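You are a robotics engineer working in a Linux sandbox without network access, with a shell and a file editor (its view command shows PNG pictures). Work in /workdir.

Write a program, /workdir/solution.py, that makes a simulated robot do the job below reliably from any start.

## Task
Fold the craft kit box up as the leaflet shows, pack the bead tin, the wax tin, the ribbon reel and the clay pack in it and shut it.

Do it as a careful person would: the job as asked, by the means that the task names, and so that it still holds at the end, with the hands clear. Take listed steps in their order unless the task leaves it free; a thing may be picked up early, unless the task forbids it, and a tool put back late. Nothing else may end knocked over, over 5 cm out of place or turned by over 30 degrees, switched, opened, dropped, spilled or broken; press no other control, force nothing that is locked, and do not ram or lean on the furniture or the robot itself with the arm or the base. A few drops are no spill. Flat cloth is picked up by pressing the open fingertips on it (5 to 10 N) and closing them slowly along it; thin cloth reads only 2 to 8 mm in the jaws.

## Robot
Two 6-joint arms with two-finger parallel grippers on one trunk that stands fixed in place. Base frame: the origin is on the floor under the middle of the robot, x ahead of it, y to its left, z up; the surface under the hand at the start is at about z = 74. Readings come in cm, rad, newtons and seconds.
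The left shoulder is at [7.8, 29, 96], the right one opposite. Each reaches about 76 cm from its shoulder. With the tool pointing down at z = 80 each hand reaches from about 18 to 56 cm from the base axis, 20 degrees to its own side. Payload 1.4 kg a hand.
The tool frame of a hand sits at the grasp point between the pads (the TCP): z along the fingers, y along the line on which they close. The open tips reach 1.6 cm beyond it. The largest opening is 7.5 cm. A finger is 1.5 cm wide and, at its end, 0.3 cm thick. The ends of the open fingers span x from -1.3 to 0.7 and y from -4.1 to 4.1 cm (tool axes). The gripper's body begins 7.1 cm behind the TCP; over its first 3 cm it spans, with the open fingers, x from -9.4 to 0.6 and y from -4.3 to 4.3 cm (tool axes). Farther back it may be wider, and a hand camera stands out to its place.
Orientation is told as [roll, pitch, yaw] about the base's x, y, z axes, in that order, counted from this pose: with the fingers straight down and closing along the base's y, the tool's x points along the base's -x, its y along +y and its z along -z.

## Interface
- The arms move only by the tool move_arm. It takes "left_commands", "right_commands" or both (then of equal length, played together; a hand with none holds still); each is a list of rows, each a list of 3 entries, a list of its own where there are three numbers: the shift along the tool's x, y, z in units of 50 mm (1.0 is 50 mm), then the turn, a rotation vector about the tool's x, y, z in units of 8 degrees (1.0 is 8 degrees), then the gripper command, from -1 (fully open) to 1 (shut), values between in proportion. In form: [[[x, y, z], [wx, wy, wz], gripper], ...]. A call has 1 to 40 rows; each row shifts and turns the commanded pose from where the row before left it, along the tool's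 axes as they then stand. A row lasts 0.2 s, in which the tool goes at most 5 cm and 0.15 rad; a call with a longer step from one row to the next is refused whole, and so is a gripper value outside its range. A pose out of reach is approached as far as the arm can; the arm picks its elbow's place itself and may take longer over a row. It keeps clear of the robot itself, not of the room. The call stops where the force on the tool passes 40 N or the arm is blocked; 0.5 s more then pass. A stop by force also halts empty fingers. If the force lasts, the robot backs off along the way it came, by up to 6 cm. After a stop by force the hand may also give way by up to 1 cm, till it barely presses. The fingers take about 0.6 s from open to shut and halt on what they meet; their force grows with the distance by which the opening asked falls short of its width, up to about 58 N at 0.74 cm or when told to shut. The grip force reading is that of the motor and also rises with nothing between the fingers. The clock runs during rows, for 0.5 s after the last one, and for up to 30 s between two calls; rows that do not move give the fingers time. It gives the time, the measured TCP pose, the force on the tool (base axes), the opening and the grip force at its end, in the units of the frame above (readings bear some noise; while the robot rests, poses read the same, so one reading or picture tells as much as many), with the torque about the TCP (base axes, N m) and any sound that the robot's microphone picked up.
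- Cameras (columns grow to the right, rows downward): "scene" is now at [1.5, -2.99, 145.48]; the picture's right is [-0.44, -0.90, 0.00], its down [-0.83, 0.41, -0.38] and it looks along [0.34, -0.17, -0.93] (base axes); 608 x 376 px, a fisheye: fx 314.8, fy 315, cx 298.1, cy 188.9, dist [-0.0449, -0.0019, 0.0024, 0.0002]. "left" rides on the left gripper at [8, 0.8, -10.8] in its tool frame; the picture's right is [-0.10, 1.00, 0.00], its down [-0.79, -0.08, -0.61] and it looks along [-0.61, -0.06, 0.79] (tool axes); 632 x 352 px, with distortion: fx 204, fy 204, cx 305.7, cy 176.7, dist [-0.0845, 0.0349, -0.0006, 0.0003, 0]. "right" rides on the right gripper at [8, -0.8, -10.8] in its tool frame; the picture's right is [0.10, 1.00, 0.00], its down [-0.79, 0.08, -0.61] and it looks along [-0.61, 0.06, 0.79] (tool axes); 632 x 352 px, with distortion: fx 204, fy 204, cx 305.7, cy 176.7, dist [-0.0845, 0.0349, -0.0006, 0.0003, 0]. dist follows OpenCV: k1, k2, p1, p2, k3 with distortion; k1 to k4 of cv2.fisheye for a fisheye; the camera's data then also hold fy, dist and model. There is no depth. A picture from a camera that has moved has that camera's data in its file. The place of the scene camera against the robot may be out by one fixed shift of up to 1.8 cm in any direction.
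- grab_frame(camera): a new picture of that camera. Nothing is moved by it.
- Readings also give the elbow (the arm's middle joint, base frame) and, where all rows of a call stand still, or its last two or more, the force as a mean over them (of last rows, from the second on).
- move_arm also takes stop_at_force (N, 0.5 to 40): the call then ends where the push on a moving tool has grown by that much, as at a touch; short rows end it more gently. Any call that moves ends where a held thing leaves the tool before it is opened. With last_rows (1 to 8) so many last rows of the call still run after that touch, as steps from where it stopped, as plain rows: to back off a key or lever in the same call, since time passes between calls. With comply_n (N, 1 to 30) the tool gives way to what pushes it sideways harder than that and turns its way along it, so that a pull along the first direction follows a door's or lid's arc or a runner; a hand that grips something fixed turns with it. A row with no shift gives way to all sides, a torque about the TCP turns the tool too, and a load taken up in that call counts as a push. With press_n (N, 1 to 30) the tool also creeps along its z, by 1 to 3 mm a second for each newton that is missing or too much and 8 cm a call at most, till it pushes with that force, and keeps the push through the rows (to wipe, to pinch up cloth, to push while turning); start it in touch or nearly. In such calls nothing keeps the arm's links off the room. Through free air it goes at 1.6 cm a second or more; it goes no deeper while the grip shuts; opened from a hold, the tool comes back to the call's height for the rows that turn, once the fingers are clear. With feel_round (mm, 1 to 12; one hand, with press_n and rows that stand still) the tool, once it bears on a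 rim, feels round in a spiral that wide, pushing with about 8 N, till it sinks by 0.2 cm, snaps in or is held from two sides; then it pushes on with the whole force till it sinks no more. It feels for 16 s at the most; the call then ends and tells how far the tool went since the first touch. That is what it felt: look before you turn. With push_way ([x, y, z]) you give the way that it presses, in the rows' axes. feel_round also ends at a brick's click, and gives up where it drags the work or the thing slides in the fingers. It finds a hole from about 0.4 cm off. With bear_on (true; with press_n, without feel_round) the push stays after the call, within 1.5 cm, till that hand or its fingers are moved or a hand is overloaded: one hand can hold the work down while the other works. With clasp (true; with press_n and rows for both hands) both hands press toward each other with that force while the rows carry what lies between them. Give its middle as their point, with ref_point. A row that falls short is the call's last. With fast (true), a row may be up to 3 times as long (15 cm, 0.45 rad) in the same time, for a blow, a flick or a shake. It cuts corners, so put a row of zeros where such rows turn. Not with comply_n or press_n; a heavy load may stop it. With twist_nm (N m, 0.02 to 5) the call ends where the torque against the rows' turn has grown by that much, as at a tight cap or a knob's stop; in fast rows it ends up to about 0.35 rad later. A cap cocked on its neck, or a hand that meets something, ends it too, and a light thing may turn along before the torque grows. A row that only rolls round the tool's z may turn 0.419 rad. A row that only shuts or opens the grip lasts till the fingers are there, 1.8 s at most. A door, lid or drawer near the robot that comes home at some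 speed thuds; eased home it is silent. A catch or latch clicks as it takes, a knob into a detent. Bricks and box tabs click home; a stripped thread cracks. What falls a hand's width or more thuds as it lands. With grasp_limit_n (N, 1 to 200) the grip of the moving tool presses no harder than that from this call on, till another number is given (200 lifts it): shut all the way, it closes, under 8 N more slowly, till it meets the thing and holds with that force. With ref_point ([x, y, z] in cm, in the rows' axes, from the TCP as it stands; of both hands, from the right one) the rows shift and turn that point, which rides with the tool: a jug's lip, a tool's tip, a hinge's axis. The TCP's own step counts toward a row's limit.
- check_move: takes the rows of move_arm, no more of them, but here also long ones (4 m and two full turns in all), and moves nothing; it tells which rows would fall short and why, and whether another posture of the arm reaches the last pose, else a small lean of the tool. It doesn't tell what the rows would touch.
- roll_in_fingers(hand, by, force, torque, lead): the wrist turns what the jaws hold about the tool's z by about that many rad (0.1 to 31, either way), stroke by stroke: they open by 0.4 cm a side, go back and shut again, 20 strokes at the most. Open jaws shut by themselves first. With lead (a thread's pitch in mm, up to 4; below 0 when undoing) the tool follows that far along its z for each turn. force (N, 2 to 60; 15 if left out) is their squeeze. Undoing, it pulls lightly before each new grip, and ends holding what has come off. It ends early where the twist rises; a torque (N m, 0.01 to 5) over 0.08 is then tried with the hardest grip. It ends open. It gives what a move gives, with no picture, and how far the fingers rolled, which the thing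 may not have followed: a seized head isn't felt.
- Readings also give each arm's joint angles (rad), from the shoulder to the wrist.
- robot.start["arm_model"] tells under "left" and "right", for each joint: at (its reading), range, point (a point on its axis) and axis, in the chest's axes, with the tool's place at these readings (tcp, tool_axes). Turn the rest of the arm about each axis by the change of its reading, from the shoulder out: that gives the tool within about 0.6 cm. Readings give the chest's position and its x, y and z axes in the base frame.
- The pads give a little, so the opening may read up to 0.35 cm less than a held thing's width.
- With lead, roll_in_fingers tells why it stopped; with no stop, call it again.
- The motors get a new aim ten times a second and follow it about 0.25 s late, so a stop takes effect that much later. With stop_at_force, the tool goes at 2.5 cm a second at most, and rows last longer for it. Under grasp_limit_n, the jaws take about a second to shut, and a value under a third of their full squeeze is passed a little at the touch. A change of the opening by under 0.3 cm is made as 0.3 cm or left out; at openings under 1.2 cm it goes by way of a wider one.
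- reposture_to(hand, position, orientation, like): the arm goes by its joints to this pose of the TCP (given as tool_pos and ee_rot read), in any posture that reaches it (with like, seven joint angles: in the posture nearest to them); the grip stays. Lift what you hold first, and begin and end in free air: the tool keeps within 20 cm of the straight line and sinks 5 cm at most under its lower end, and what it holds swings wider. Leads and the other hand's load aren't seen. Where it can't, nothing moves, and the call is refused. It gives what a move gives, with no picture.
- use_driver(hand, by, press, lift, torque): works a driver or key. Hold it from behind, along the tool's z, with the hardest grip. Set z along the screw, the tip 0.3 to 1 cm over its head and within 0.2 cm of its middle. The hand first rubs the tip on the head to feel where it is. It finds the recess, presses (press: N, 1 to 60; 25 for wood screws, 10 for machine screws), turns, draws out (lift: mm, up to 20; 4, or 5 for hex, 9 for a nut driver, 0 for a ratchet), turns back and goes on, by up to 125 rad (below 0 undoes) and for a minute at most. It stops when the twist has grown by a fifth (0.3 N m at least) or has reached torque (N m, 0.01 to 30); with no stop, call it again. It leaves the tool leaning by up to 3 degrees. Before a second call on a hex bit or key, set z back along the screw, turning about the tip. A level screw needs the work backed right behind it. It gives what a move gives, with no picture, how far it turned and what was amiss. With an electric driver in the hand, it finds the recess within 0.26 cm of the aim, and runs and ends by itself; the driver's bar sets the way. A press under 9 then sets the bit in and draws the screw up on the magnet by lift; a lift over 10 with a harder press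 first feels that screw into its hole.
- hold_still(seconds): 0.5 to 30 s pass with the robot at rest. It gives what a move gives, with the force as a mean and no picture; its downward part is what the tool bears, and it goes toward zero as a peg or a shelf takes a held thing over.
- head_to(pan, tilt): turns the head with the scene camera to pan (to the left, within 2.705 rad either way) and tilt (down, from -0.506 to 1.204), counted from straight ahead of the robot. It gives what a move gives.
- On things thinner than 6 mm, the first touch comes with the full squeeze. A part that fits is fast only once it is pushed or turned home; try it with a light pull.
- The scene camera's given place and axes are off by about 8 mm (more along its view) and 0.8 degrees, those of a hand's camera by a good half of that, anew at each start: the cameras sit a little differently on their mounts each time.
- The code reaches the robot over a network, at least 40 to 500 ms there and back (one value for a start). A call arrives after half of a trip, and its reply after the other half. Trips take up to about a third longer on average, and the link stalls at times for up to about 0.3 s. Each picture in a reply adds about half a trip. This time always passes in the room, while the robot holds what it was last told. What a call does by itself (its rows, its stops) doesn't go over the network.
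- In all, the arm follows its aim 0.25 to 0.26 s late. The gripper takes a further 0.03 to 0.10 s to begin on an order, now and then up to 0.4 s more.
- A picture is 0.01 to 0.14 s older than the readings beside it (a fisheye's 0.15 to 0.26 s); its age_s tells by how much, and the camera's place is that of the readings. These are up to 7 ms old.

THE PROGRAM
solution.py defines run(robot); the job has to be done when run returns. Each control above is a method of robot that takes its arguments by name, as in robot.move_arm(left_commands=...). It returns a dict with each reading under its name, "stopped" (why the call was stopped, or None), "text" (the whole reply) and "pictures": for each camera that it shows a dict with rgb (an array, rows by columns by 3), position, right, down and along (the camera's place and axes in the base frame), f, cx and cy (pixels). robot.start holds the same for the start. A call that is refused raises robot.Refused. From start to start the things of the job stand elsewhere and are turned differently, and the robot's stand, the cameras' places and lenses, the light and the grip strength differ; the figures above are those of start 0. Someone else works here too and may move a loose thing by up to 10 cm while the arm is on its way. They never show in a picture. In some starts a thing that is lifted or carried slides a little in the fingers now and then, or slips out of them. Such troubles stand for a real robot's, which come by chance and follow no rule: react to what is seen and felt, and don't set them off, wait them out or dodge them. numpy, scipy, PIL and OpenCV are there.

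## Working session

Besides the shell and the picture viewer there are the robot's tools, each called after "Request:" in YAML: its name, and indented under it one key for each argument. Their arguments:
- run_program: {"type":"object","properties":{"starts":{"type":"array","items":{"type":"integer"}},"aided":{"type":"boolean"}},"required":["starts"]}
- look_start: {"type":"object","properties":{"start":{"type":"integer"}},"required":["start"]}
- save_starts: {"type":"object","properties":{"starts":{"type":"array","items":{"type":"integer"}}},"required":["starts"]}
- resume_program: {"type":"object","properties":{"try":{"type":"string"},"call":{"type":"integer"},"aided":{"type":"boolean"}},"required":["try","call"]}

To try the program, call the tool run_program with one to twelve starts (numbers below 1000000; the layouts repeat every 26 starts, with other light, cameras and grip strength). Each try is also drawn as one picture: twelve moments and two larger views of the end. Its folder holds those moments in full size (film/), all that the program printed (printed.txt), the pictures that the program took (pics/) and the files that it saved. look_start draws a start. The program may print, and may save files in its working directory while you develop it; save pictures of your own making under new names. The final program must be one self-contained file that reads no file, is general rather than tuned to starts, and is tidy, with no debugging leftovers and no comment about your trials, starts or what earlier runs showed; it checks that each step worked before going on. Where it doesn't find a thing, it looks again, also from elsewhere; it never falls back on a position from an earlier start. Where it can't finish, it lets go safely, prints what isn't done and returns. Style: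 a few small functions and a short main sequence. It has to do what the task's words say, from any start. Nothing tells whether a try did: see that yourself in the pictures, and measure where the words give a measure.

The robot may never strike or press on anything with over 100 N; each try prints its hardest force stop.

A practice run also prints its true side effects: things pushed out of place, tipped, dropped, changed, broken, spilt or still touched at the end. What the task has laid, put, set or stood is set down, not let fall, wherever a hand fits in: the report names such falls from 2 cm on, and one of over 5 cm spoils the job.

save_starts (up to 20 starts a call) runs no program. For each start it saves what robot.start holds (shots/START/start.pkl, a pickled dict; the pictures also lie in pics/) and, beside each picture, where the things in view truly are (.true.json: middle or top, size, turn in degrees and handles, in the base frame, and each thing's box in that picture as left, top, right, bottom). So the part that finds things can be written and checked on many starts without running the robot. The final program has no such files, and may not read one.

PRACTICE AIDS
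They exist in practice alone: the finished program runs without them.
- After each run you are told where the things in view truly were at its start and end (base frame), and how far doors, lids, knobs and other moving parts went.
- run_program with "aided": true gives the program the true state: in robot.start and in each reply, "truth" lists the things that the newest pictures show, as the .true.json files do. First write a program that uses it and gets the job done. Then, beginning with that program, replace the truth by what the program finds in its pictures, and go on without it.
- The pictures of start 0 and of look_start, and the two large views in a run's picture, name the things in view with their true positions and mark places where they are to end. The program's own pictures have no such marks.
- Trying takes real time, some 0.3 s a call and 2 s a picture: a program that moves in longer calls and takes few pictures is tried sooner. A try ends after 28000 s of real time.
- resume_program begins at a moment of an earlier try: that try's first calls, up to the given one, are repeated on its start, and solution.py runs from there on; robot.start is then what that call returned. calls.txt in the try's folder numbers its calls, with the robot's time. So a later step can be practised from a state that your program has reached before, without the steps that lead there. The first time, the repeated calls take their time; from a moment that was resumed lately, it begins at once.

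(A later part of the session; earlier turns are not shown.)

```bash
cd /workdir; cat dev/p4_planning.py
```

```text
# ---------------------------------------------------------------- the room and the planner

# How far each point of the box's rim may lie beyond the table's edge.
OVERHANG = 2.5 + np.maximum(-7.65 - EDGES[0][::SPARSE, 0], 0)


def square(half, z):
    return np.array([(s * half, t * half, z) for s, t in ((1, 1), (1, -1), (-1, -1), (-1, 1))])


def put(place, points):
    return points @ turn(2, place[2]).T + vec(*place[:2], 0)


def within(place, points):
    return (points - vec(*place[:2], TABLE)) @ turn(2, place[2])


def find_tray(view):
    """The tray is a dark square with the bright table all round it."""
    ring = lambda half: np.array([a + (b - a) * t for a, b in zip(square(half, TABLE + 0.5), np.roll(square(half, TABLE + 0.5), 1, 0))
                                  for t in np.arange(0, 1, 0.2)])
    light = view.maps[..., 1]
    dark = np.clip(float(np.percentile(light, 70)) - 0.25 - light, -0.25, 0.25) * view.unhidden()
    place, contrast = locate([(view, dark)], ring(9.3), ring(11.7), [(25, 75), (-42, 20), (0, 89)], (1.5, 1.5, 9))
    return place if contrast > 0.22 else None


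def find_leaflet(views, blank):
    """The leaflet leans back and bears rows of pink drawings."""
    face = lambda spots: np.array([(0.45 * up - 9.65, left, TABLE + 0.89 * up) for left, up in spots])
    drawings = [*product((-15.6, -5.2, 5.2, 15.6), (14.5, 23)), *product((-12, -9, 9, 12), (4, 7))]
    paper = [*product((-20.3, -10.4, 0, 10.4, 20.3), (14.5, 23)), *product((-19, -4, 0, 4, 19), (3, 8)), *product((-15.6, -5.2, 5.2, 15.6), (10.2, 19))]
    layers = [(view, np.maximum(view.pinkness(white=-1), -0.5) * view.unhidden(blank.rim())) for view in views]
    beside = lambda poses: (np.abs((blank.rim()[::2] - poses[:, None]) @ turn(2, poses[:, 2]))[..., :2] > (8, 19.5)).any(-1).all(-1)
    place, contrast = locate(layers, face(drawings), face(paper), [(5, 70), (40, 70), (-30, 70)], (2, 2, 5), beside)
    return place if contrast > 0.3 else None


def find_table(view, blank):
    """How far the bright table is seen to go from the blank towards the robot."""
    points = blank.origin + turn(2, np.arange(100, 281, 5))[:, None, :, 0] * np.arange(8, 40, 0.5)[:, None]
    light, seen = view.sample(points, view.maps[..., 1]), view.clear(points.reshape(-1, 3)).reshape(len(points), -1)
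    bright = (light > np.percentile(light[seen], 50) - 0.33) & seen
    return points[np.arange(len(points)), np.maximum(np.cumprod(bright, 1).sum(1) - 4, 0)]


class Room:
    """What the hands and the box have to keep clear of, and the part of the table that is sure to be there."""

    def __init__(self, tray, leaflet, table):
        self.tray, self.leaflet = tray, leaflet
        corners = put(tray, square(10.5, 0))
        known = np.vstack([corners, put(leaflet, square(1, 0) * (9.6, 21, 0)), table])
        hull = ConvexHull(np.vstack([known, known + turn(2, leaflet[2]) @ vec(20, 0, 0)])[:, :2])
        self.table, self.wall = hull.equations, min(corners[:, 1].min() - 3, -39)

    def clearance(self, points, tray=True):
        """How far points are from where they must not be."""
        x, y, z = np.moveaxis(points, -1, 0)
        mount = np.hypot(np.maximum(x - MOUNT[0], 0), np.maximum(np.abs(z - MOUNT[1] + 2) - 2, 0)) - 3
        a, b, c = np.moveaxis(within(self.leaflet, points), -1, 0)
        leaflet = np.max([0.89 * (-9.65 - a) + 0.45 * c, a - 11, np.abs(b) - 21, c - 26.5], 0) - 2.5
        a, b, c = np.moveaxis(np.abs(within(self.tray, points)), -1, 0)
        supplies = np.max([a - 10.5, b - 10.5, c - 2.2], 0) - 1
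        return np.min([mount, leaflet, y - self.wall] + [supplies] * tray, 0)

    def strain(self, rim):
        """How badly a box with this rim is placed: too near to something, or far over the table's edge."""
        beyond = (rim[..., :2] @ self.table[:, :2].T + self.table[:, 2]).max(-1)
        return np.maximum(-self.clearance(rim).min(-1), 0) + np.where(rim[..., 2] < TABLE + 1, beyond - OVERHANG, 0).max(-1, initial=0)


def carried(way, box, goal):
    return way._replace(at=goal.world(box.local(way.at)), R=goal.R @ box.R.T @ way.R, force=goal.R @ box.R.T @ way.force)


class Plan(namedtuple('Plan', 'cost arm ways notes balls')):
    """One hand's ways for a box at the origin."""

    def at(self, box):
        return [carried(way, Box(0, 0, 0), Box(box.x, box.y, box.yaw)) for way in self.ways]


class Moves:
    """The alternatives for one hand's part in a step: (cost, ways, notes) for a box at the origin.

    avoid tells how far points are from what the hand must not touch; abreast ways are played along with the other hand's."""

    def __init__(self, options, avoid=None, tray=True, sides=(1, -1), abreast=False):
        costs, self.ways, self.notes = zip(*options)
        self.at, self.R, self.off, self.width, self.force = (np.array([[way[i] for way in ways] for ways in self.ways]) for i in range(5))
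        balls = hand_balls(self.at - apply(self.R, self.off), self.R, self.width)
        low = (balls[..., 2] - HAND[:, 3] - TABLE)[..., HAND[:, 3] > 0.9].min((1, 2))
        self.costs, self.tray, self.sides, self.abreast = costs + 15 * np.maximum(1.5 - low, 0), tray, sides, abreast
        if avoid:
            self.costs += 30 * np.maximum(0.5 - (avoid(balls) - HAND[:, 3]).min((1, 2)), 0)

    def shun(self, plan):
        """Makes the alternatives dearer that turn the hand much as this one does."""
        self.costs += 12 * (np.sum(self.R[:, 1] * plan.ways[1].R, (1, 2)) > 2.2)

    def reach(self, arm, places, ways=slice(None)):
        """The joint angles and aims for each place of the box and each alternative, and the cost with the joints' ranges."""
        R, shift = turn(2, places[:, 2])[:, None, None], places[:, None, None] * (1, 1, 0)
        at, R, off, force = apply(R, self.at[:, ways]) + shift, R @ self.R[:, ways], self.off[:, ways], apply(R, self.force[:, ways])
        q, aim = loaded(arm.side, at, R, off, force) if self.force.any() else [inverse(arm.side, at - apply(R, off), R)] * 2
        spare, stretched = np.minimum(slack(q), slack(aim)).min(2), np.maximum(0.85 - q[..., 2].min(2), 0)
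        return q, aim, self.costs + 200 * np.maximum(0.2 - spare, 0) + 50 * stretched + 1000 * ((spare < 0.02) | (arm.side not in self.sides))

    def estimate(self, arm, places):
        """Roughly the least cost at each of many places, going only by how the shoulder sees the box."""
        x, y = (places[:, :2] - (6, 30 * arm.side)).T
        seen, index = np.unique(np.round([np.hypot(x, y) / 3, (places[:, 2] - np.degrees(np.arctan2(y, x))) / 15]), axis=1, return_inverse=True)
        ahead = np.stack([6 + 3 * seen[0], np.full_like(seen[0], 30 * arm.side), 15 * seen[1]], -1)
        return np.concatenate([self.reach(arm, part, slice(1, None, 2))[2].min(1) for part in np.array_split(ahead, 8) if len(part)])[index.ravel()]

    def plans(self, arm, boxes, room, count=6):
        """The best few for an arm in this room, if the box is at any of these places."""
        q, aim, costs = self.reach(arm, np.array([(box.x, box.y, box.yaw) for box in boxes]))
        likely = np.argsort(costs.max(0))[:10 * count]
        balls = arm_balls(arm.side, np.concatenate([aim, q])[:, likely], self.width[likely])
        lead = np.linalg.norm(balls[:len(boxes), ..., FINGER_BALL, :] - balls[len(boxes):, ..., FINGER_BALL, :], axis=-1).max((0, 2))
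        costs = costs.max(0)[likely] + 20 * np.maximum((RADII - room.clearance(balls, self.tray)).max((0, 2, 3)), 0) + 10 * np.maximum(lead - LEAD, 0)
        return [Plan(costs[i], arm, self.ways[likely[i]], self.notes[likely[i]], balls[[-1, len(boxes) - 1], i]) for i in np.argsort(costs)[:count]]

    def best(self, arms, boxes, room):
        return min((self.plans(arm, boxes, room)[0] for arm in arms), key=lambda plan: plan.cost)


def share_out(rig, room, box, parts, helper=None):
    """The cheapest plans for one hand's parts of a step, after that for the other hand's help if any, and their cost."""
    options = []
    for arm in rig.arms:
        ranked, other = [part.plans(arm, [box], room) for part in parts], rig.other(arm)
        idle = Plan(0, other, None, None, arm_balls(other.side, other.solve(other.home)[None, None], OPEN))
        for aid in helper.plans(other, [box], room) if helper else [idle]:
            beside = aid.balls if helper and helper.abreast else aid.balls[:, -1:]
            crowded = lambda plan: plan._replace(cost=plan.cost + 15 * max(2.5 - apart(plan.balls, beside), 0))
            plans = [aid] * bool(helper) + [min(map(crowded, choice), key=lambda plan: plan.cost) for choice in ranked]
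            options.append((sum(plan.cost for plan in plans), plans))
    return min(options, key=lambda option: option[0])


def blend(a, b, t):
    return a.moved(a.x + (b.x - a.x) * t, a.y + (b.y - a.y) * t, a.yaw + (b.yaw - a.yaw) * t)


def upright(box):
    return [s for s, side in SIDES.items() if box.angles[side] > 60]


def places(room, box, shapes=()):
    """Places to which the box could be slid, and what that costs; shapes are what it is to be folded into there."""
    turns = np.arange(-80, 81, 10) if upright(box) else np.zeros(1)
    grid = np.array(list(product(np.arange(19, 59, 3.0), np.arange(-9, 34, 3.0), box.yaw + turns)))
    now = vec(box.x, box.y, box.yaw)
    costs = np.linalg.norm((grid - now) * (0.25, 0.25, 0.08), axis=1)
    costs += 6 + 99 * (costs < 0.6)
    for t, shape in [(1, box), (0.3, box), (0.6, box)] + [(1, shape) for shape in shapes]:
        there = now + (grid - now) * t
        strain = room.strain(shape.moved().rim() @ turn(2, -there[:, 2]) + there[:, None] * (1, 1, 0))
        costs += 20 * np.maximum(strain - (t < 1) * room.strain(box.rim()), 0)
        grid, costs = grid[costs < 60], costs[costs < 60]
    return grid, costs


def pose(pitch=0, roll=0, yaw=0, heading=0):
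    """The turn of a tool that points down, is spun by yaw, then rolled and pitched forward along a heading."""
    return turn(2, heading) @ turn(1, -pitch) @ turn(0, roll) @ turn(2, yaw)


def lifted(way, z):
    return way._replace(at=vec(*way.at[:2], max(way.at[2], TABLE + z)), force=np.zeros(3))


def wall_grip(box, s, u, pitch, flip, roll, push, then):
    """Ways from above a side wall to a pinch on it, on to where the box may then be taken, and to pushing it down."""
    R, leaning = turn(0, -s * roll) @ pose(pitch, yaw=flip), box.folded(**{SIDES[s]: 90 - roll})
    top, at = box.on(SIDES[s], u, s * 13.45), leaning.on(SIDES[s], u, s * 10.95)
    return [box.way(top + 3.5 * R[:, 2], R, 4), box.way(top - R[:, 2], R, 4), box.way(at, R, 3),
            *(there.way(at, R, 0) for there in (box, *then)), box.way(at, R, 0, (0, 0, -push))]


def wall_grips(box, sides, spots=(-2, 2), rolls=(5,), push=0, then=(), shapes=()):
    """The hand keeps clear of the rest of the box, also of these shapes that it is folded into meanwhile."""
    options = [(abs(pitch) / 10 + abs(roll - 5) / 5, wall_grip(box, s, u, pitch, flip, roll, push, then), (s, 87 - roll))
               for s, u, flip, pitch, roll in product(sides, spots, (0, 180), range(-45, 46, 15), rolls)]
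    panels = [panel for panel in PANELS if 'side' not in panel and ('ear' not in panel or box.angles[panel] > 30)]
    return Moves(options, lambda balls: np.hstack([box.distance(balls[:, :4], panels)] + [shape.distance(balls[:, -1:], panels) - 0.8 for shape in shapes]))


def handles(box):
    """Ways to get hold of the box in order to slide it: pinching a side that stands, or else pressing on the flat blank."""
    if upright(box):
        return wall_grips(box, upright(box))
    return Moves([(pitch / 10, [box.way(vec(u, 0, z), pose(pitch, heading=heading), 6, (0, 0, -push)) for z, push in ((8, 0), (1.2, 0), (0.3, 9))], None)
                  for u, heading, pitch in product((-2.5, 2.5, 18), range(-180, 180, 20), (0, 15, 30))])


class Job:
    """The robot with what it knows of the box and the room."""

    def __init__(self, robot):
        self.rig = Rig(robot)
        self.sight, self.room, self.overfolds = Sight(self.rig), None, Counter()

    @property
    def box(self):
        return self.sight.box

    def survey(self):
        """Finds the blank, the tray and the leaflet."""
        self.rig.call('head_to', pan=0.8, tilt=1.0)
        views = [self.sight.view('left'), self.sight.view('scene')]
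        for pan, out in ((0.15, 28), (0.3, 22), (0.0, 31)):
            for arm in self.rig.arms:
                arm.anchor()
                arm.go(lifted(arm.way, 20), arm.home._replace(at=vec(29, out * arm.side, TABLE + 24)), step=3)
            self.rig.call('head_to', pan=pan, tilt=1.1)
            scene = self.sight.view('scene')
            views.append(self.sight.view('left'))
            if self.sight.search(scene, views[-1]) and (tray := find_tray(scene)) is not None:
                views = [view.correct(self.sight.errors[CAMERAS[view.camera]]) for view in views + [scene]]
                if (leaflet := find_leaflet(views, self.box)) is not None:
                    self.room = Room(tray, leaflet, find_table(scene, self.box))
                    return
        raise Failed('the blank, the tray or the leaflet was not found')

    def look(self, *arms, scene=True):
        """Brings the belief up to date; where no camera finds the box as expected, looks for it all over the table."""
        hands = [self.sight.view(arm.name) for arm in arms or self.busy()]
        whole = [self.sight.view('scene')] if scene else []
        if not self.sight.update(hands + whole) and not self.sight.search(*whole or [self.sight.view('scene')], *hands):
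            raise Halted('the box is not seen')

    def busy(self):
        return [arm for arm in self.rig.arms if np.linalg.norm(arm.way.at - arm.home.at) > 2]

    def withdraw(self):
        """Lets go and takes the hands up and away; if they are in each other's way, to the side first."""
        for aside in (0, 3, 5, 8):
            for arm in self.busy():
                arm.anchor()
            for arm in self.busy():
                with suppress(Halted):
                    arm.grip(max(arm.width(), 4))
                    arm.go(lifted(arm.way._replace(at=arm.way.at + vec(0, aside * arm.side, 0)), 12), step=2)
            for arm in self.busy():
                with suppress(Halted):
                    self.park(arm)

    def complete(self, what, done, work, tries):
        """Works and looks till the box is as it should be."""
        for _ in range(tries):
            try:
                if self.sight.guesses != ({},):
                    self.look()
                if done():
                    return
                work()
                self.look()
            except Halted:
                self.withdraw()
                self.sight.expect(guesses=(*self.sight.guesses, {}), place=1.5)
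        if not done():
            raise Failed(what)

    def travel(self, arm, goal, step=4.5, berth=1.2):
        """Takes a hand to a way by its joints, as low over the box and the room as is safe."""
        other = self.rig.other(arm)
        fixed = other.balls()[:, None]

        def route(z, back):
            stops = [arm.here(goal), lifted(arm.here(goal), z), lifted(goal, z), goal]
            if back:
                stops.insert(2, goal._replace(at=vec(30, 20 * arm.side, TABLE + z), R=pose(10, heading=-20 * arm.side) @ DOWN))
            q = np.clip([arm.solve(way) for way in stops], LOW + 0.02, HIGH - 0.02)
            return np.vstack([np.linspace(a, b, int(np.abs(b - a).max() / 0.1) + 2)[1:] for a, b in zip(q, q[1:])])

        def risk(q):
            balls = arm_balls(arm.side, q, max(goal.width, arm.way.width)) + arm.shift
            near = np.maximum(RADII - np.minimum(self.room.clearance(balls), self.box.distance(balls) - berth), 0).max(1)
            return near.sum() + max(2.5 - apart(balls, fixed), 0) * 10 + 0.03 * len(q)

        q = min((route(z, back) for z in (0, 9, 13, 18, 24) for back in (False, True)[:1 + (z > 9)]), key=risk)
        p, R = forward(arm.side, q)[:2]
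        arm.go(*(goal._replace(at=p[i] + arm.shift + R[i] @ goal.off, R=R[i]) for i in range(len(q))), step=step)

    def park(self, arm):
        if arm in self.busy():
            self.travel(arm, arm.home._replace(width=arm.way.width))

    def approach(self, plan, alone=True):
        """Brings a hand to its plan's first way and looks at the box from there; gives the ways for where the box is."""
        if alone:
            self.park(self.rig.other(plan.arm))
        for _ in range(3):
            before = self.box
            self.travel(plan.arm, plan.at(before)[0])
            self.sight.expect(place=0.15)
            self.look(plan.arm, scene=False)
            if np.abs(self.box.rim() - before.rim()).max() < 2.5:
                break
        return plan.at(self.box)

    def take(self, plan):
        """Gets hold of the box; a side that is pinched comes to stand as the jaws do."""
        *ways, last = self.approach(plan)
        plan.arm.go(*ways[:4], step=1.5, still=2 * (last.width == 0), grasp_limit_n=200)
        if last.width == 0:
            s, angle = plan.notes
            if self.box.angles['front'] < 80:
                self.sight.expect(self.box.folded(**{SIDES[s]: angle}), **{SIDES[s]: 5})
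            if plan.arm.width() > 1.5:
                raise Halted('the pinch has missed')
        if last.force.any():
            plan.arm.go(last)

    def let_go(self, arm):
        free = arm.way._replace(force=np.zeros(3))
        opened = free._replace(width=max(free.width, 3))
        arm.go(free, opened, opened, opened, opened._replace(at=free.at - 6 * free.R[:, 2]), step=1.5)

    def slide(self, plan, goal):
        self.take(plan)
        start, held = self.box, plan.arm.way
        drag = 0.5 * np.linalg.norm(held.force) * unit(goal.origin - start.origin)
        self.sight.expect(goal, place=1.5)
        plan.arm.go(*(carried(held, start, blend(start, goal, t))._replace(force=held.force + drag) for t in np.linspace(0, 1, 7)), step=1.3)
        self.let_go(plan.arm)
        self.look()

    def better_place(self, least, parts, helper, shapes):
        """A grip and a place to slide the box to, such that the slide and the step together cost less than this."""
        box, grips, move = self.box, handles(self.box.moved()), None
        grid, costs = places(self.room, box, shapes)
        hopes = costs + np.min([sum(part.estimate(arm, grid) for part in parts) + (helper.estimate(self.rig.other(arm), grid) if helper else 0)
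                                for arm in self.rig.arms], 0) if len(grid) else costs
        for _ in range(50):
            if not len(grid) or hopes.min() > least - 2:
                break
            i = hopes.argmin()
            goal = box.moved(*grid[i])
            cost = costs[i] + share_out(self.rig, self.room, goal, parts, helper)[0]
            if cost < least:
                grip = grips.best(self.rig.arms, [box, blend(box, goal, 0.5), goal], self.room)
                cost += grip.cost / 2
                if cost < least:
                    least, move = cost, (grip, goal)
            hopes += 0.5 * np.clip(cost - hopes[i], 0, 40) * np.exp(-np.sum(((grid - grid[i]) / (5, 5, 15)) ** 2, 1))
            hopes[i] = np.inf
        return move

    def arrange(self, *parts, helper=None, shapes=()):
        """Slides the box to where these parts of a step are done best, if that is worth while; gives their plans."""
        floor = sum(part.costs.min() for part in parts + (helper,) * bool(helper))
        for attempt in range(4):
            box = self.box
            cost, plans = share_out(self.rig, self.room, box, parts, helper)
            cost += 20 * max([self.room.strain(shape.moved(box.x, box.y, box.yaw).rim()) for shape in shapes], default=0)
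            if attempt == 3 or cost < floor + 8 + 8 * attempt or not (move := self.better_place(cost - 8 * attempt, parts, helper, shapes)):
                break
            self.slide(*move)
        if cost > 120:
            raise Failed('no place was found where the hands can reach the box')
        return plans
```

```bash
cd /workdir; cat dev/p5_1flaps.py dev/p5_2ears.py dev/p5_3front.py; cat dev/devlib.py dev/x3.py dev/mk.sh dev/logs.sh
```

```text
# ---------------------------------------------------------------- flaps: the sides, the lid's wings and its tuck

# The middle of each flap's crease, the heading from there to its free edge, and its length.
FLAPS = {'left side': ((0, 8.65), 90, 4.8), 'right side': ((0, -8.65), -90, 4.8),
         'left wing': ((21.3, 8.2), 90, 3.9), 'right wing': ((21.3, -8.2), -90, 3.9), 'tuck': ((26.75, 0), 0, 4.05)}
PRESS = 24


class Pincer:
    """Open jaws across a crease: the inner finger pins the card, the outer one works the flap."""

    def __init__(self, box, flap, shift, flip, slant):
        (u, v), heading, self.length = FLAPS[flap]
        self.box, self.flip, self.slant, self.axes = box.tilted(0), flip, slant, turn(2, heading)
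        self.crease = vec(u, v, 0) + shift * self.axes[:, 1]

    def way(self, behind, z, tilt, width, press=0.0, pull=0.0):
        """The inner finger is so far behind the crease, and the hand is tilted so that the outer finger rises."""
        R = self.axes @ turn(1, -tilt) @ turn(2, 90 * self.flip) @ turn(1, -self.slant)
        return self.box.way(self.crease + self.axes @ vec(-behind, 0, z), R, width, self.axes @ vec(-pull, 0, -press), finger(width, self.flip))

    def behind(self, arm):
        return (self.crease - self.box.local(arm.point(finger(arm.width(), self.flip)))) @ self.axes[:, 0]


def pincers(box, flap):
    options = []
    for notes in product((0, -2, 2, -4, 4), (1, -1), range(-20, 41, 10)):
        way, near = Pincer(box, flap, *notes).way, 6.5 - FLAPS[flap][2]
        ways = [way(near, 7, -2, OPEN), way(near, 0.3, -2, OPEN, PRESS), way(near, 0.3, 40, 6, PRESS, 3), way(4.8, 0.3, 38, 2, PRESS)]
        options.append((abs(notes[0]) + abs(notes[2] - 5) * 0.3, ways, notes))
    return Moves(options)


def catch(arm, pincer, angle, press=PRESS, squeeze=16, top=40, gap=1.0, pull=4):
    """Squeezes the edge of a low flap towards its crease and tilts the hand, so that the flap comes up with it."""
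    way, length, a = pincer.way, pincer.length, np.radians(angle)
    behind = min(OPEN - gap - length * np.cos(a), length + 0.3)
    arm.go(way(behind, 7, -2.3, OPEN), way(behind, 1.3, -2.3, OPEN), way(behind, 0.3, -2.3, OPEN, press), step=1.3, grasp_limit_n=200)
    arm.go(arm.way._replace(width=OPEN - gap - 1.6), step=9, still=3, grasp_limit_n=squeeze)
    behind, reach, ways = pincer.behind(arm), np.clip(arm.width() - length * np.cos(a), 0.5, 5), []
    for tilt in np.linspace(0, top, 5)[1:]:
        t = np.radians(tilt)
        width = reach * np.cos(t) + np.sqrt(max(length ** 2 - (length * np.sin(a) + reach * np.sin(t)) ** 2, 0))
        ways.append(way(behind, 0.3, tilt, width, press, pull)._replace(width=max(width - 1.2, 0)))
    arm.go(*ways, step=0.5)
    arm.go(way(behind, 0.3, 35, 1.8, press, pull)._replace(width=0), step=0.6, still=3)
    release(arm, pincer, behind, press / 2)


def overfold(arm, pincer, flat):
    """Folds a standing flap far over, since it springs back by two fifths."""
    way, behind, press = pincer.way, 4.9, 20 if flat else PRESS
    arm.go(way(behind, 7.5, 15, OPEN), way(behind, 1.3, 15, OPEN), way(behind, 0.3, 16, OPEN, press), step=1.3, grasp_limit_n=200 if flat else 18)
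    if flat:
        level = way(behind, 0.3, 0, 2.5, press)
        arm.go(way(behind, 0.3, 28, 5.5, press), way(behind, 0.3, 28, 3.6, press), way(behind, 0.3, 20, 2.6, press),
               level._replace(at=level.at + level.R @ (TIP - level.off), off=TIP), way(behind, 0.3, 25, 2.6, 0.7 * press), step=0.5)
    else:
        arm.go(way(behind, 0.3, 35, 5, press), way(behind, 0.3, 35, 2.5, press)._replace(width=0), step=0.6, still=3)
    release(arm, pincer, behind, 0.7 * press)


def release(arm, pincer, behind, press):
    """Lets a flap spring back slowly; let go at once, it would swing past its rest."""
    way = pincer.way
    arm.go(way(behind, 0.3, 28, max(arm.width(), 2.6), press), step=1.5, grasp_limit_n=200)
    arm.go(way(behind, 0.3, 28, 4.6, press), way(behind, 0.3, 22, 6, press), way(behind, 0.3, 20, OPEN, press), step=0.3)
    arm.go(way(behind, 1, 20, OPEN), way(behind, 8, 5, OPEN), step=2)


def raise_flap(job, flap, least):
    """Folds a flap up till it stays at this angle."""
    presses = []

    def work():
        plan, = job.arrange(pincers(job.box.moved(), flap))
        job.approach(plan)
        pincer, angle = Pincer(job.box, flap, *plan.notes), job.box.angles[flap]
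        job.sight.expect(guesses=[{flap: a} for a in range(0, 100, 15)], place=0.5, **{flap: 9})
        if angle < 50:
            catch(plan.arm, pincer, max(angle, 0))
        else:
            overfold(plan.arm, pincer, 'wing' in flap)
            presses.append(angle)

    job.complete(f'the {flap} is not up', lambda: job.box.angles[flap] >= least - 4 * len(presses), work, 12)


def raise_sides(job):
    for side in sorted(SIDES.values(), key=lambda side: share_out(job.rig, job.room, job.box, [pincers(job.box.moved(), side)])[0]):
        raise_flap(job, side, 86)


# ---------------------------------------------------------------- the ears

# Each ear with its side (1 left) and its end of the box (1 back).
EARS = {'left front ear': (1, -1), 'left back ear': (1, 1), 'right back ear': (-1, 1), 'right front ear': (-1, -1)}


def leant(towards, degrees):
    return Rotation.from_rotvec(np.cross(Z, towards) * np.radians(degrees)).as_matrix()


@lru_cache
def ear_sweeps(s, e):
    """The shut fingers push an ear round by its foot; pushed higher up, it would tip its wall in and jam."""
    angles = np.radians([0, 25, 50, 75, 100, 125])
    outward = np.array([(e * np.sin(a), s * np.cos(a), 0) for a in angles])
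    path = [vec(e * (7.32 + 4 * np.cos(a)), s * (8.9 - 3.2 * np.sin(a)), 1.7 + 0.8 * np.sin(min(a, 1.57))) for a in angles] + 0.6 * outward
    start, blade = path[0] + 2.8 * outward[0], np.array(list(product((-0.8, 3.6), (-1.25, 1.25), [3.6])))
    spots = [(start + 6 * Z, 0, 0), (start, 0, 0), *zip(path, range(6), (0, 3, 4, 4, 4, 3)), (path[3], 3, 0), (path[2], 2, 0), (path[2] + 6 * Z, 2, 0)]
    options = []
    for leans in ((0, 0), (15, 0), (30, 0), (15, 15), (30, 15), (30, 30)):
        leaning = np.array([leant(n, lean) for n, lean in zip(outward, np.interp(angles, (0.9, 1.8), leans))])
        for spin, (pitch, heading) in product(range(0, 360, 30), [(0, 0), *product((15, 30), range(0, 360, 60))]):
            R = leaning @ pose(pitch, yaw=spin - heading, heading=heading)
            ahead = np.maximum(-np.einsum('aij,bj,ai->ab', R, blade, outward).min(1), 0)
            if (cost := ahead @ (18, 18, 12, 3, 1, 8) + 0.1 * (sum(leans) + pitch)) < 30:
                options.append((cost, [Box(0, 0, 0).way(at, R[i], 0, -push * outward[i]) for at, i, push in spots], (spin, pitch, heading, leans)))
    return Moves(options)


@lru_cache
def ear_presses(s, e):
    """The open jaws slide along the side wall and shut the ear against it, so that it springs back to a right angle."""
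    outline = np.array([(x, 0, h) for h in np.arange(0, 5, 0.25) for x in (-1, 1 + h)])
    steps = [(-4, 3.6, 6.4, 8), (-4, 3.6, 6.4, 1.7), (0, 3.6, 6.4, 1.6), (2.4, 3.3, 5.6, 1.5), (3.6, 2.4, 3.4, 1.5), (4.5, 1.5, 1.9, 1.5),
             (5, 1.35, 1.5, 1.5), (3, 3, 4.6, 1.5), (-1, 3.6, 6, 1.5), (-2, 3.6, 6, 8)]
    options = []
    for flip, pitch in product((0, 180), range(-40, 41, 10)):
        edge = outline @ pose(pitch, yaw=flip).T
        lead = (-e * edge[edge[:, 2] < 3.1, 0]).max()
        options.append((4 * lead, [Box(0, 0, 0).way(vec(e * (7.32 - along + lead), s * (8.8 - inside + width / 2), z), pose(pitch, yaw=flip), width)
                                   for along, inside, width, z in steps], (flip, pitch)))
    return Moves(options)


def push_ear(job, ear, plan, guesses):
    ways = job.approach(plan, alone=False)
    job.sight.expect(guesses=[{ear: a} for a in guesses], place=0.4, **{ear: 9, SIDES[EARS[ear][0]]: 3})
    plan.arm.go(*ways[:7], still=2 * (ways[0].width > 0), grasp_limit_n=200)
    plan.arm.go(*ways[7:])
    job.look(plan.arm)


def ear_parts(box, ear):
    s, e = EARS[ear]
    return [ear_sweeps(s, e)] * bool(box.angles[ear] <= 45) + [ear_presses(s, e)], wall_grips(box.moved(), [-s], (-3, 0, 3), (5, 20), push=12)


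def fold_ear(job, ear):
    def work():
        parts, grips = ear_parts(job.box, ear)
        hold, *plans = job.arrange(*parts, helper=grips)
        job.take(hold)
        if job.box.angles[ear] <= 45:
            push_ear(job, ear, plans[0], range(-10, 90, 15))
        if job.box.angles[ear] > 45:
            push_ear(job, ear, plans[-1], range(40, 110, 15))
            job.overfolds[ear] += 1
        else:
            parts[0].shun(plans[0])
        job.let_go(hold.arm)
        job.sight.expect(place=0.4, **{SIDES[hold.notes[0]]: 3})

    job.complete(f'the {ear} is not folded in', lambda: job.box.angles[ear] >= 84 - 4 * job.overfolds[ear], work, 6)


def fold_ears(job):
    ears = [ear for ear in EARS if job.box.angles[ear] < 84 - 4 * job.overfolds[ear] or not job.overfolds[ear]]
    while ears:
        ears.sort(key=lambda ear: -share_out(job.rig, job.room, job.box, *ear_parts(job.box, ear))[0])
        fold_ear(job, ears.pop())


# ---------------------------------------------------------------- the front: wall, top and inner wall

TILT = 18
LOCKED = dict(front=90, top=80, inner=100)
# The box's tilt, the three creases, where the finger bears on the inner wall, the share of the hand's lean, its opening, its push and lift.
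ROLL = [(18, -3, 5, 4, 17.7, 1, 0, 1.5, 1), (18, 12, 5, 4, 17.7, 1, 0, 1.5, 1.2), (18, 28, 5, 4, 17.7, 1, 0, 1.5, 1),
        (14, 44, 5, 4, 17.7, 1, 0, 1.5, 0.5), (9, 58, 5, 4, 17.7, 1, 0, 1.5, 0), (0, 75, 8, 5, 16.2, 1, 0, 2, 0),
        (0, 91, 10, 8, 16.4, 1, 0, 3, 0), (0, 91, 30, 8, 16.4, 1, 0, 4, 0), (0, 91, 50, 8, 16.4, 1, 3, 4, 0),
        (0, 91, 70, 8, 16.4, 1, 4.8, 4, 0), (0, 91, 88, 8, 16.4, 0.8, 4.8, 4, 0), (0, 91, 92, 28, 16.4, 0.5, 4.2, 5, 0),
        (0, 91, 92, 50, 16.3, 0.3, 3.4, 5, 0)]


class Roller:
    """Jaws across the front: one finger lifts the three panels by their edge and rolls them over the ears."""

    def __init__(self, box, flip, v, slant, lean):
        self.box, self.flip, self.v, self.slant, self.lean = box, flip, v, slant, lean

    def hand(self, lean):
        return turn(1, -lean) @ turn(0, self.slant) @ turn(2, 90 * self.flip)

    def ways(self):
        pad = vec(-0.6, -0.8 * self.flip, -0.5)
        ways = [self.box.tilted(TILT).way(vec(-20.5, self.v, z), self.hand(self.lean + TILT), 0, off=pad) for z in (6, 0.3)]
        for tilt, front, top, inner, r, share, width, push, lift in ROLL:
            shape = self.box.tilted(tilt).folded(front=front, top=top, inner=inner)
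            ways.append(shape.way(shape.on('inner', -r, self.v, -CARD / 2), self.hand(share * self.lean + tilt), width,
                                  shape.frame('inner')[0] @ vec(lift, 0, push), pad if tilt else finger(width, -self.flip)))
        return ways

    def astride(self, lean, width, z=1.8, push=0):
        return self.box.way(vec(-7.8 + width / 2, self.v, z), self.hand(lean), width, (0, 0, -push))


@lru_cache
def rollers():
    options = []
    for flip, v, slant, lean in product((1, -1), (0, -3, 3), range(-30, 41, 10), (30, 20)):
        roller = Roller(Box(0, 0, 0), flip, v, slant, lean)
        options.append((abs(v) + (30 - lean) / 2 + abs(slant - 15 * flip) / 5, roller.ways() + [roller.astride(-4, 1)], (flip, v, slant, lean)))
    return Moves(options)


def roll_over(rig, holder, worker, roller):
    """One hand tips the box's front up, so that the other gets under the edge, and then holds the box down."""
    grip, ways, extra = holder.way._replace(force=np.zeros(3)), roller.ways(), np.zeros(3)
    held = [carried(grip, roller.box, roller.box.tilted(row[0])) for row in ROLL[:6]]
    holder.go(grip, held[0])
    worker.go(*ways[:2])
    rig.play({holder: held, worker: ways[2:8]}, step=0.7)
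    holder.go(grip._replace(force=-18 * Z))
    for way in ways[8:]:
        worker.go(way._replace(force=way.force + 0.7 * extra))
        worker.insist()
        extra = worker.way.force - way.force


def lock(arm, roller):
    """Squeezes the double wall and rocks it, till the tabs ride over the floor and click into their slots."""
    arm.go(roller.astride(6, 3.4, 1.2), roller.astride(6, 2.2, 1.2))
    for lean in (12, 15, 18):
        arm.go(roller.astride(6, 1.8)._replace(width=0), still=2, grasp_limit_n=200)
        arm.go(roller.astride(lean, 1.5)._replace(width=0), step=0.5)
        arm.go(roller.astride(-4, 1.1, push=4)._replace(width=0), step=0.5)
        if arm.width() < 1.05:
            break


def right_side_wall(job, s, arm):
    """Pinches a side upright, where the crease's friction then keeps it, so that its ears stand level."""
    plan = wall_grips(job.box.moved(), [s], (-3, 0, 3), (-4,)).best([arm], [job.box], job.room)
    if plan.cost < 100:
        job.take(plan)
        job.let_go(arm)


def fold_front(job):
    def work():
        shape = job.box.moved()
        hold, roll = job.arrange(rollers(), helper=wall_grips(shape, SIDES, (2, 3), (0,), 18, [shape.tilted(TILT)]))
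        right_side_wall(job, -hold.notes, roll.arm)
        job.take(hold)
        job.approach(roll, alone=False)
        roller = Roller(job.box, *roll.notes)
        guesses = [dict(front=0, top=0, inner=0), dict(front=25, top=5, inner=5), dict(front=50, top=20, inner=5), dict(front=52, top=57, inner=36), LOCKED]
        job.sight.expect(guesses=guesses, place=1, front=8, top=10, inner=10)
        roll_over(job.rig, hold.arm, roll.arm, roller)
        lock(roll.arm, roller)
        job.let_go(roll.arm)
        job.let_go(hold.arm)

    job.complete('the front wall is not locked', lambda: job.box.angles['front'] > 80, work, 1)


import pickle, time, functools
LOG = open('log.txt', 'w'); CALLS = open('moves.txt', 'w'); T = {}; SHOTS = []; G = type('G', (), dict(n=0, moved=0, job=None, old={}, old2={}, pics=[], t0=time.time()))
def say(*a): print(*[round(float(x), 1) if isinstance(x, (float, np.floating)) else x for x in a], file=LOG, flush=True)
def note_truth(r):
    for t in r.get('truth', []): T[t['name']] = dict(t, when=G.n)
_call = Rig.call
def dev_call(s, control, **a):
    r = _call(s, control, **a); note_truth(r); G.n += 1; G.moved = G.n
    for arm in getattr(s, 'arms', ()):
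        if arm.name + '_commands' in a:
            (p, R), (p0, R0) = arm.reading(), arm.aim
            print(G.n, arm.name[0], 'rows', len(a[arm.name + '_commands']), 't%.1f' % r['time_s'], 'at', fmt(arm.point(arm.way.off)), 'miss', fmt(arm.point(arm.way.off) - arm.way.at), 'lead', fmt(p0 - p), '%.0f deg' % np.degrees(Rotation.from_matrix(R.T @ R0).magnitude()),
                  'want', fmt(arm.way.force, 0), 'F', fmt(arm.read('ft_force'), 0), 'w%.1f/%.1f' % (arm.width(), arm.way.width), 'g%.0f' % arm.read('grip_force'), state(G.old2), file=CALLS, flush=True)
    if r['stopped']: say('   STOP', G.n, r['stopped'][:120])
    for l in r['text'].lower().split('\n'):
        if any(x in l for x in ('sound', 'heard', 'click', 'thud', 'micro', 'short', 'reach', 'body')) and l[:40] != (r['stopped'] or '').lower()[:40]: say('   TEXT', G.n, l[:170])
    return r
Rig.call = dev_call
def dev_picture(s, camera):
    x = s.robot.grab_frame(camera=camera); note_truth(x); G.n = getattr(G, 'n', 0) + 1; return x['pictures'][camera]
Rig.picture = dev_picture
def fmt(v, p=1): return ','.join('%.*f' % (p, x) for x in v)
def state(old=G.old):
    if 'craft kit box' not in T: return ''
    b = true_box(T); new = {k: round(v) for k, v in b.angles.items() if abs(v - old.get(k, 0)) >= 1.5}; old.update(new)
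    return '[%.1f %.1f y%d%s] ' % (b.x, b.y, b.yaw, ' t%d' % b.tilt if b.tilt else '') + ' '.join('%s%d' % (SHORT[k], v) for k, v in new.items())
def log(arm, tag=''):
    b, w = G.job.box.tilted(0), arm.way
    say('  %s %s at %s err %s F %s w%.1f |' % (tag, arm.name[0], fmt(b.local(arm.point(w.off))), fmt((arm.point(w.off) - w.at) @ b.R), fmt(arm.read('ft_force') @ b.R, 0), arm.width()), state())
def raw(b): return (b.x, b.y, b.yaw, b.angles, b.tilt)
_update = Sight.update
def dev_update(s, views):
    pre = (raw(s.box), s.errors.copy(), s.doubt.copy()); guesses = s.guesses; ok = _update(s, views); n = len(SHOTS)
    SHOTS.append(dict(views=[(v.camera, v.picture, v.pivots, v.turns, v.balls) for v in views], pre=pre, guesses=guesses, T=dict(T), ok=ok, box=raw(s.box), errors=s.errors, cp=snapshot(G.job)))
    for v in views: cv2.imwrite('look%03d%s.jpg' % (n, v.camera[0]), draw(s.box, v, 1))
    if 'craft kit box' in T:
        b = true_box(T); bad = {SHORT[k]: '%d/%d' % (s.box.angles[k], v) for k, v in b.angles.items() if abs(s.box.angles[k] - v) > (6 if 'ear' not in k or v > 0 else 15) and any(NAMES.get(m[14:], m[14:]) == k and t['when'] >= G.moved for m, t in T.items())}
        off = vec(s.box.x - b.x, s.box.y - b.y, s.box.yaw - b.yaw, s.box.tilt - b.tilt)
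        if not ok or bad or abs(off[2:]).max() > 4 or abs(off[:2]).max() > 2.2: say('   look', n, ''.join(v.camera[0] for v in views), ok, fmt(off), bad)
    elif not ok: say('   look', n, ''.join(v.camera[0] for v in views), ok)
    return ok
Sight.update = dev_update
_arrange = Job.arrange
def dev_arrange(s, *a, **k):
    t = time.time(); plans = _arrange(s, *a, **k); t = time.time() - t
    if max(p.cost for p in plans) > 15 or len(plans) > 1: say('   plans', *['%s%.0f%s' % (p.arm.name[0], p.cost, p.notes if len(str(p.notes)) < 40 else '') for p in plans])
    return plans
Job.arrange = dev_arrange
_slide = Job.slide
def dev_slide(s, plan, goal):
    b = s.box; _slide(s, plan, goal); say('   slide %s%.0f' % (plan.arm.name[0], plan.cost), *[fmt((x.x, x.y, x.yaw), 0) for x in (b, goal, s.box)])
Job.slide = dev_slide
_look = Job.look
def dev_look(s, *a, **k):
    _look(s, *a, **k)
    if getattr(G, 'tag', None): say(G.tag, 'c%d t%d' % (G.n, s.rig.reply['time_s']), '#%d' % (len(SHOTS) - 1), state() or ' '.join('%s%d' % (SHORT[n], x) for n, x in s.box.angles.items() if abs(x) > 2)); G.tag = None
Job.look = dev_look
def traced(name):
    f = globals()[name]
    def g(*a, **k):
        r = f(*a, **k); G.tag = (getattr(G, 'tag', None) or '') + ' ' + name; return r
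    globals()[name] = g
_withdraw = Job.withdraw
def dev_withdraw(s):
    import sys; say('   HALTED c%d' % G.n, str(sys.exc_info()[1])[:20]); _withdraw(s)
Job.withdraw = dev_withdraw
def dump(): pickle.dump(SHOTS, open('shots.pkl', 'wb'))
def snapshot(job):
    s = job.sight
    return dict(n=G.n, box=raw(job.box), errors=s.errors, doubt=s.doubt, fingers={k: list(v) for k, v in s.fingers.items()}, room=job.room and job.room.__dict__, T=dict(T))
def checkpoint(job, name):
    pickle.dump(dict(snapshot(job), stage=name), open('cp_%s.pkl' % name, 'wb'))
    say('== %s c%d t%d real %d' % (name, G.n, job.rig.reply['time_s'], time.time() - G.t0))
def begin(robot, cp=None):
    job = G.job = Job(robot); note_truth(robot.start)
    if cp is None:
        job.survey(); say('room', job.room.tray, job.room.leaflet, state())
    else:
        import base64; c = pickle.loads(base64.b64decode(cp[min(cp, key=lambda t: abs(t - robot.start['time_s']))])); s = job.sight; s.box, s.errors, s.doubt, s.fingers = Box(*c['box']), c['errors'], c['doubt'], c['fingers']
        job.room = Room.__new__(Room); job.room.__dict__ = c['room']; T.update({k: v for k, v in c['T'].items() if k not in T}); G.n = c['n']; G.stage = c.get('stage')
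        for arm in job.rig.arms:
            e = s.errors[CAMERAS[arm.name]]; arm.offsets, arm.shift = np.radians(e[:6]), e[6:]; arm.anchor()
    return job
def guarded(f):
    def run(robot):
        try: f(robot)
        except (Failed, Halted) as e: say('FAILED', e)
        finally:
            if G.job and getattr(G, 'quiet', True): G.job.rig.picture('scene'); say('last', state())
            dump(); say('end real %d' % (time.time() - G.t0))
    return run
for n in ('catch', 'overfold', 'lock'): traced(n)
_pe = push_ear
def push_ear(job, ear, plan, guesses):
    t = ' %s %s' % (SHORT[ear], 'press' if plan.ways[0].width else 'sweep'); G.tag = None
    ap = job.approach
    def approach(*a, **k):
        w = ap(*a, **k); G.tag = t; return w
    job.approach = approach
    try: _pe(job, ear, plan, guesses)
    finally: del job.approach
STEPS = dict(sides=raise_sides, ears=fold_ears, front=fold_front)
@guarded
def run(robot):
    job = begin(robot, CP); names = list(STEPS)
    for n in names[names.index(G.stage) + 1 if CP else 0:]: STEPS[n](job); checkpoint(job, n)
#!/bin/bash
# mk.sh exp.py [checkpoint.pkl ...]
cd /workdir/dev; cat p[0-5]_*.py truth.py devlib.py > ../solution.py; x=$1; shift; cd /workdir
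python3 - "$@" >> solution.py <<'PY'
import sys, base64, pickle, os
cps = {}
for f in sys.argv[1:]:
    d = open(f, 'rb').read(); n = pickle.loads(d)['n']; run = os.path.dirname(f)
    t = [float(l.split()[1]) for l in open(run + '/calls.txt') if l.split()[0] == str(n)][0]
    cps[t] = base64.b64encode(d).decode(); print('resume', os.path.basename(run), n, t, file=sys.stderr)
print('CP=%r' % (cps or None))
PY
cat dev/$x >> solution.py; python3 -m py_compile solution.py
#!/bin/bash
# logs.sh [run number] : logs of all starts of a run
cd /workdir; n=${1:-$(ls runs | tail -1 | cut -c1-3)}
for d in runs/${n}_*; do echo "##### $d"; cut -c1-${2:-220} $d/log.txt; grep -A12 Traceback $d/printed.txt | tail -6; done; date
```

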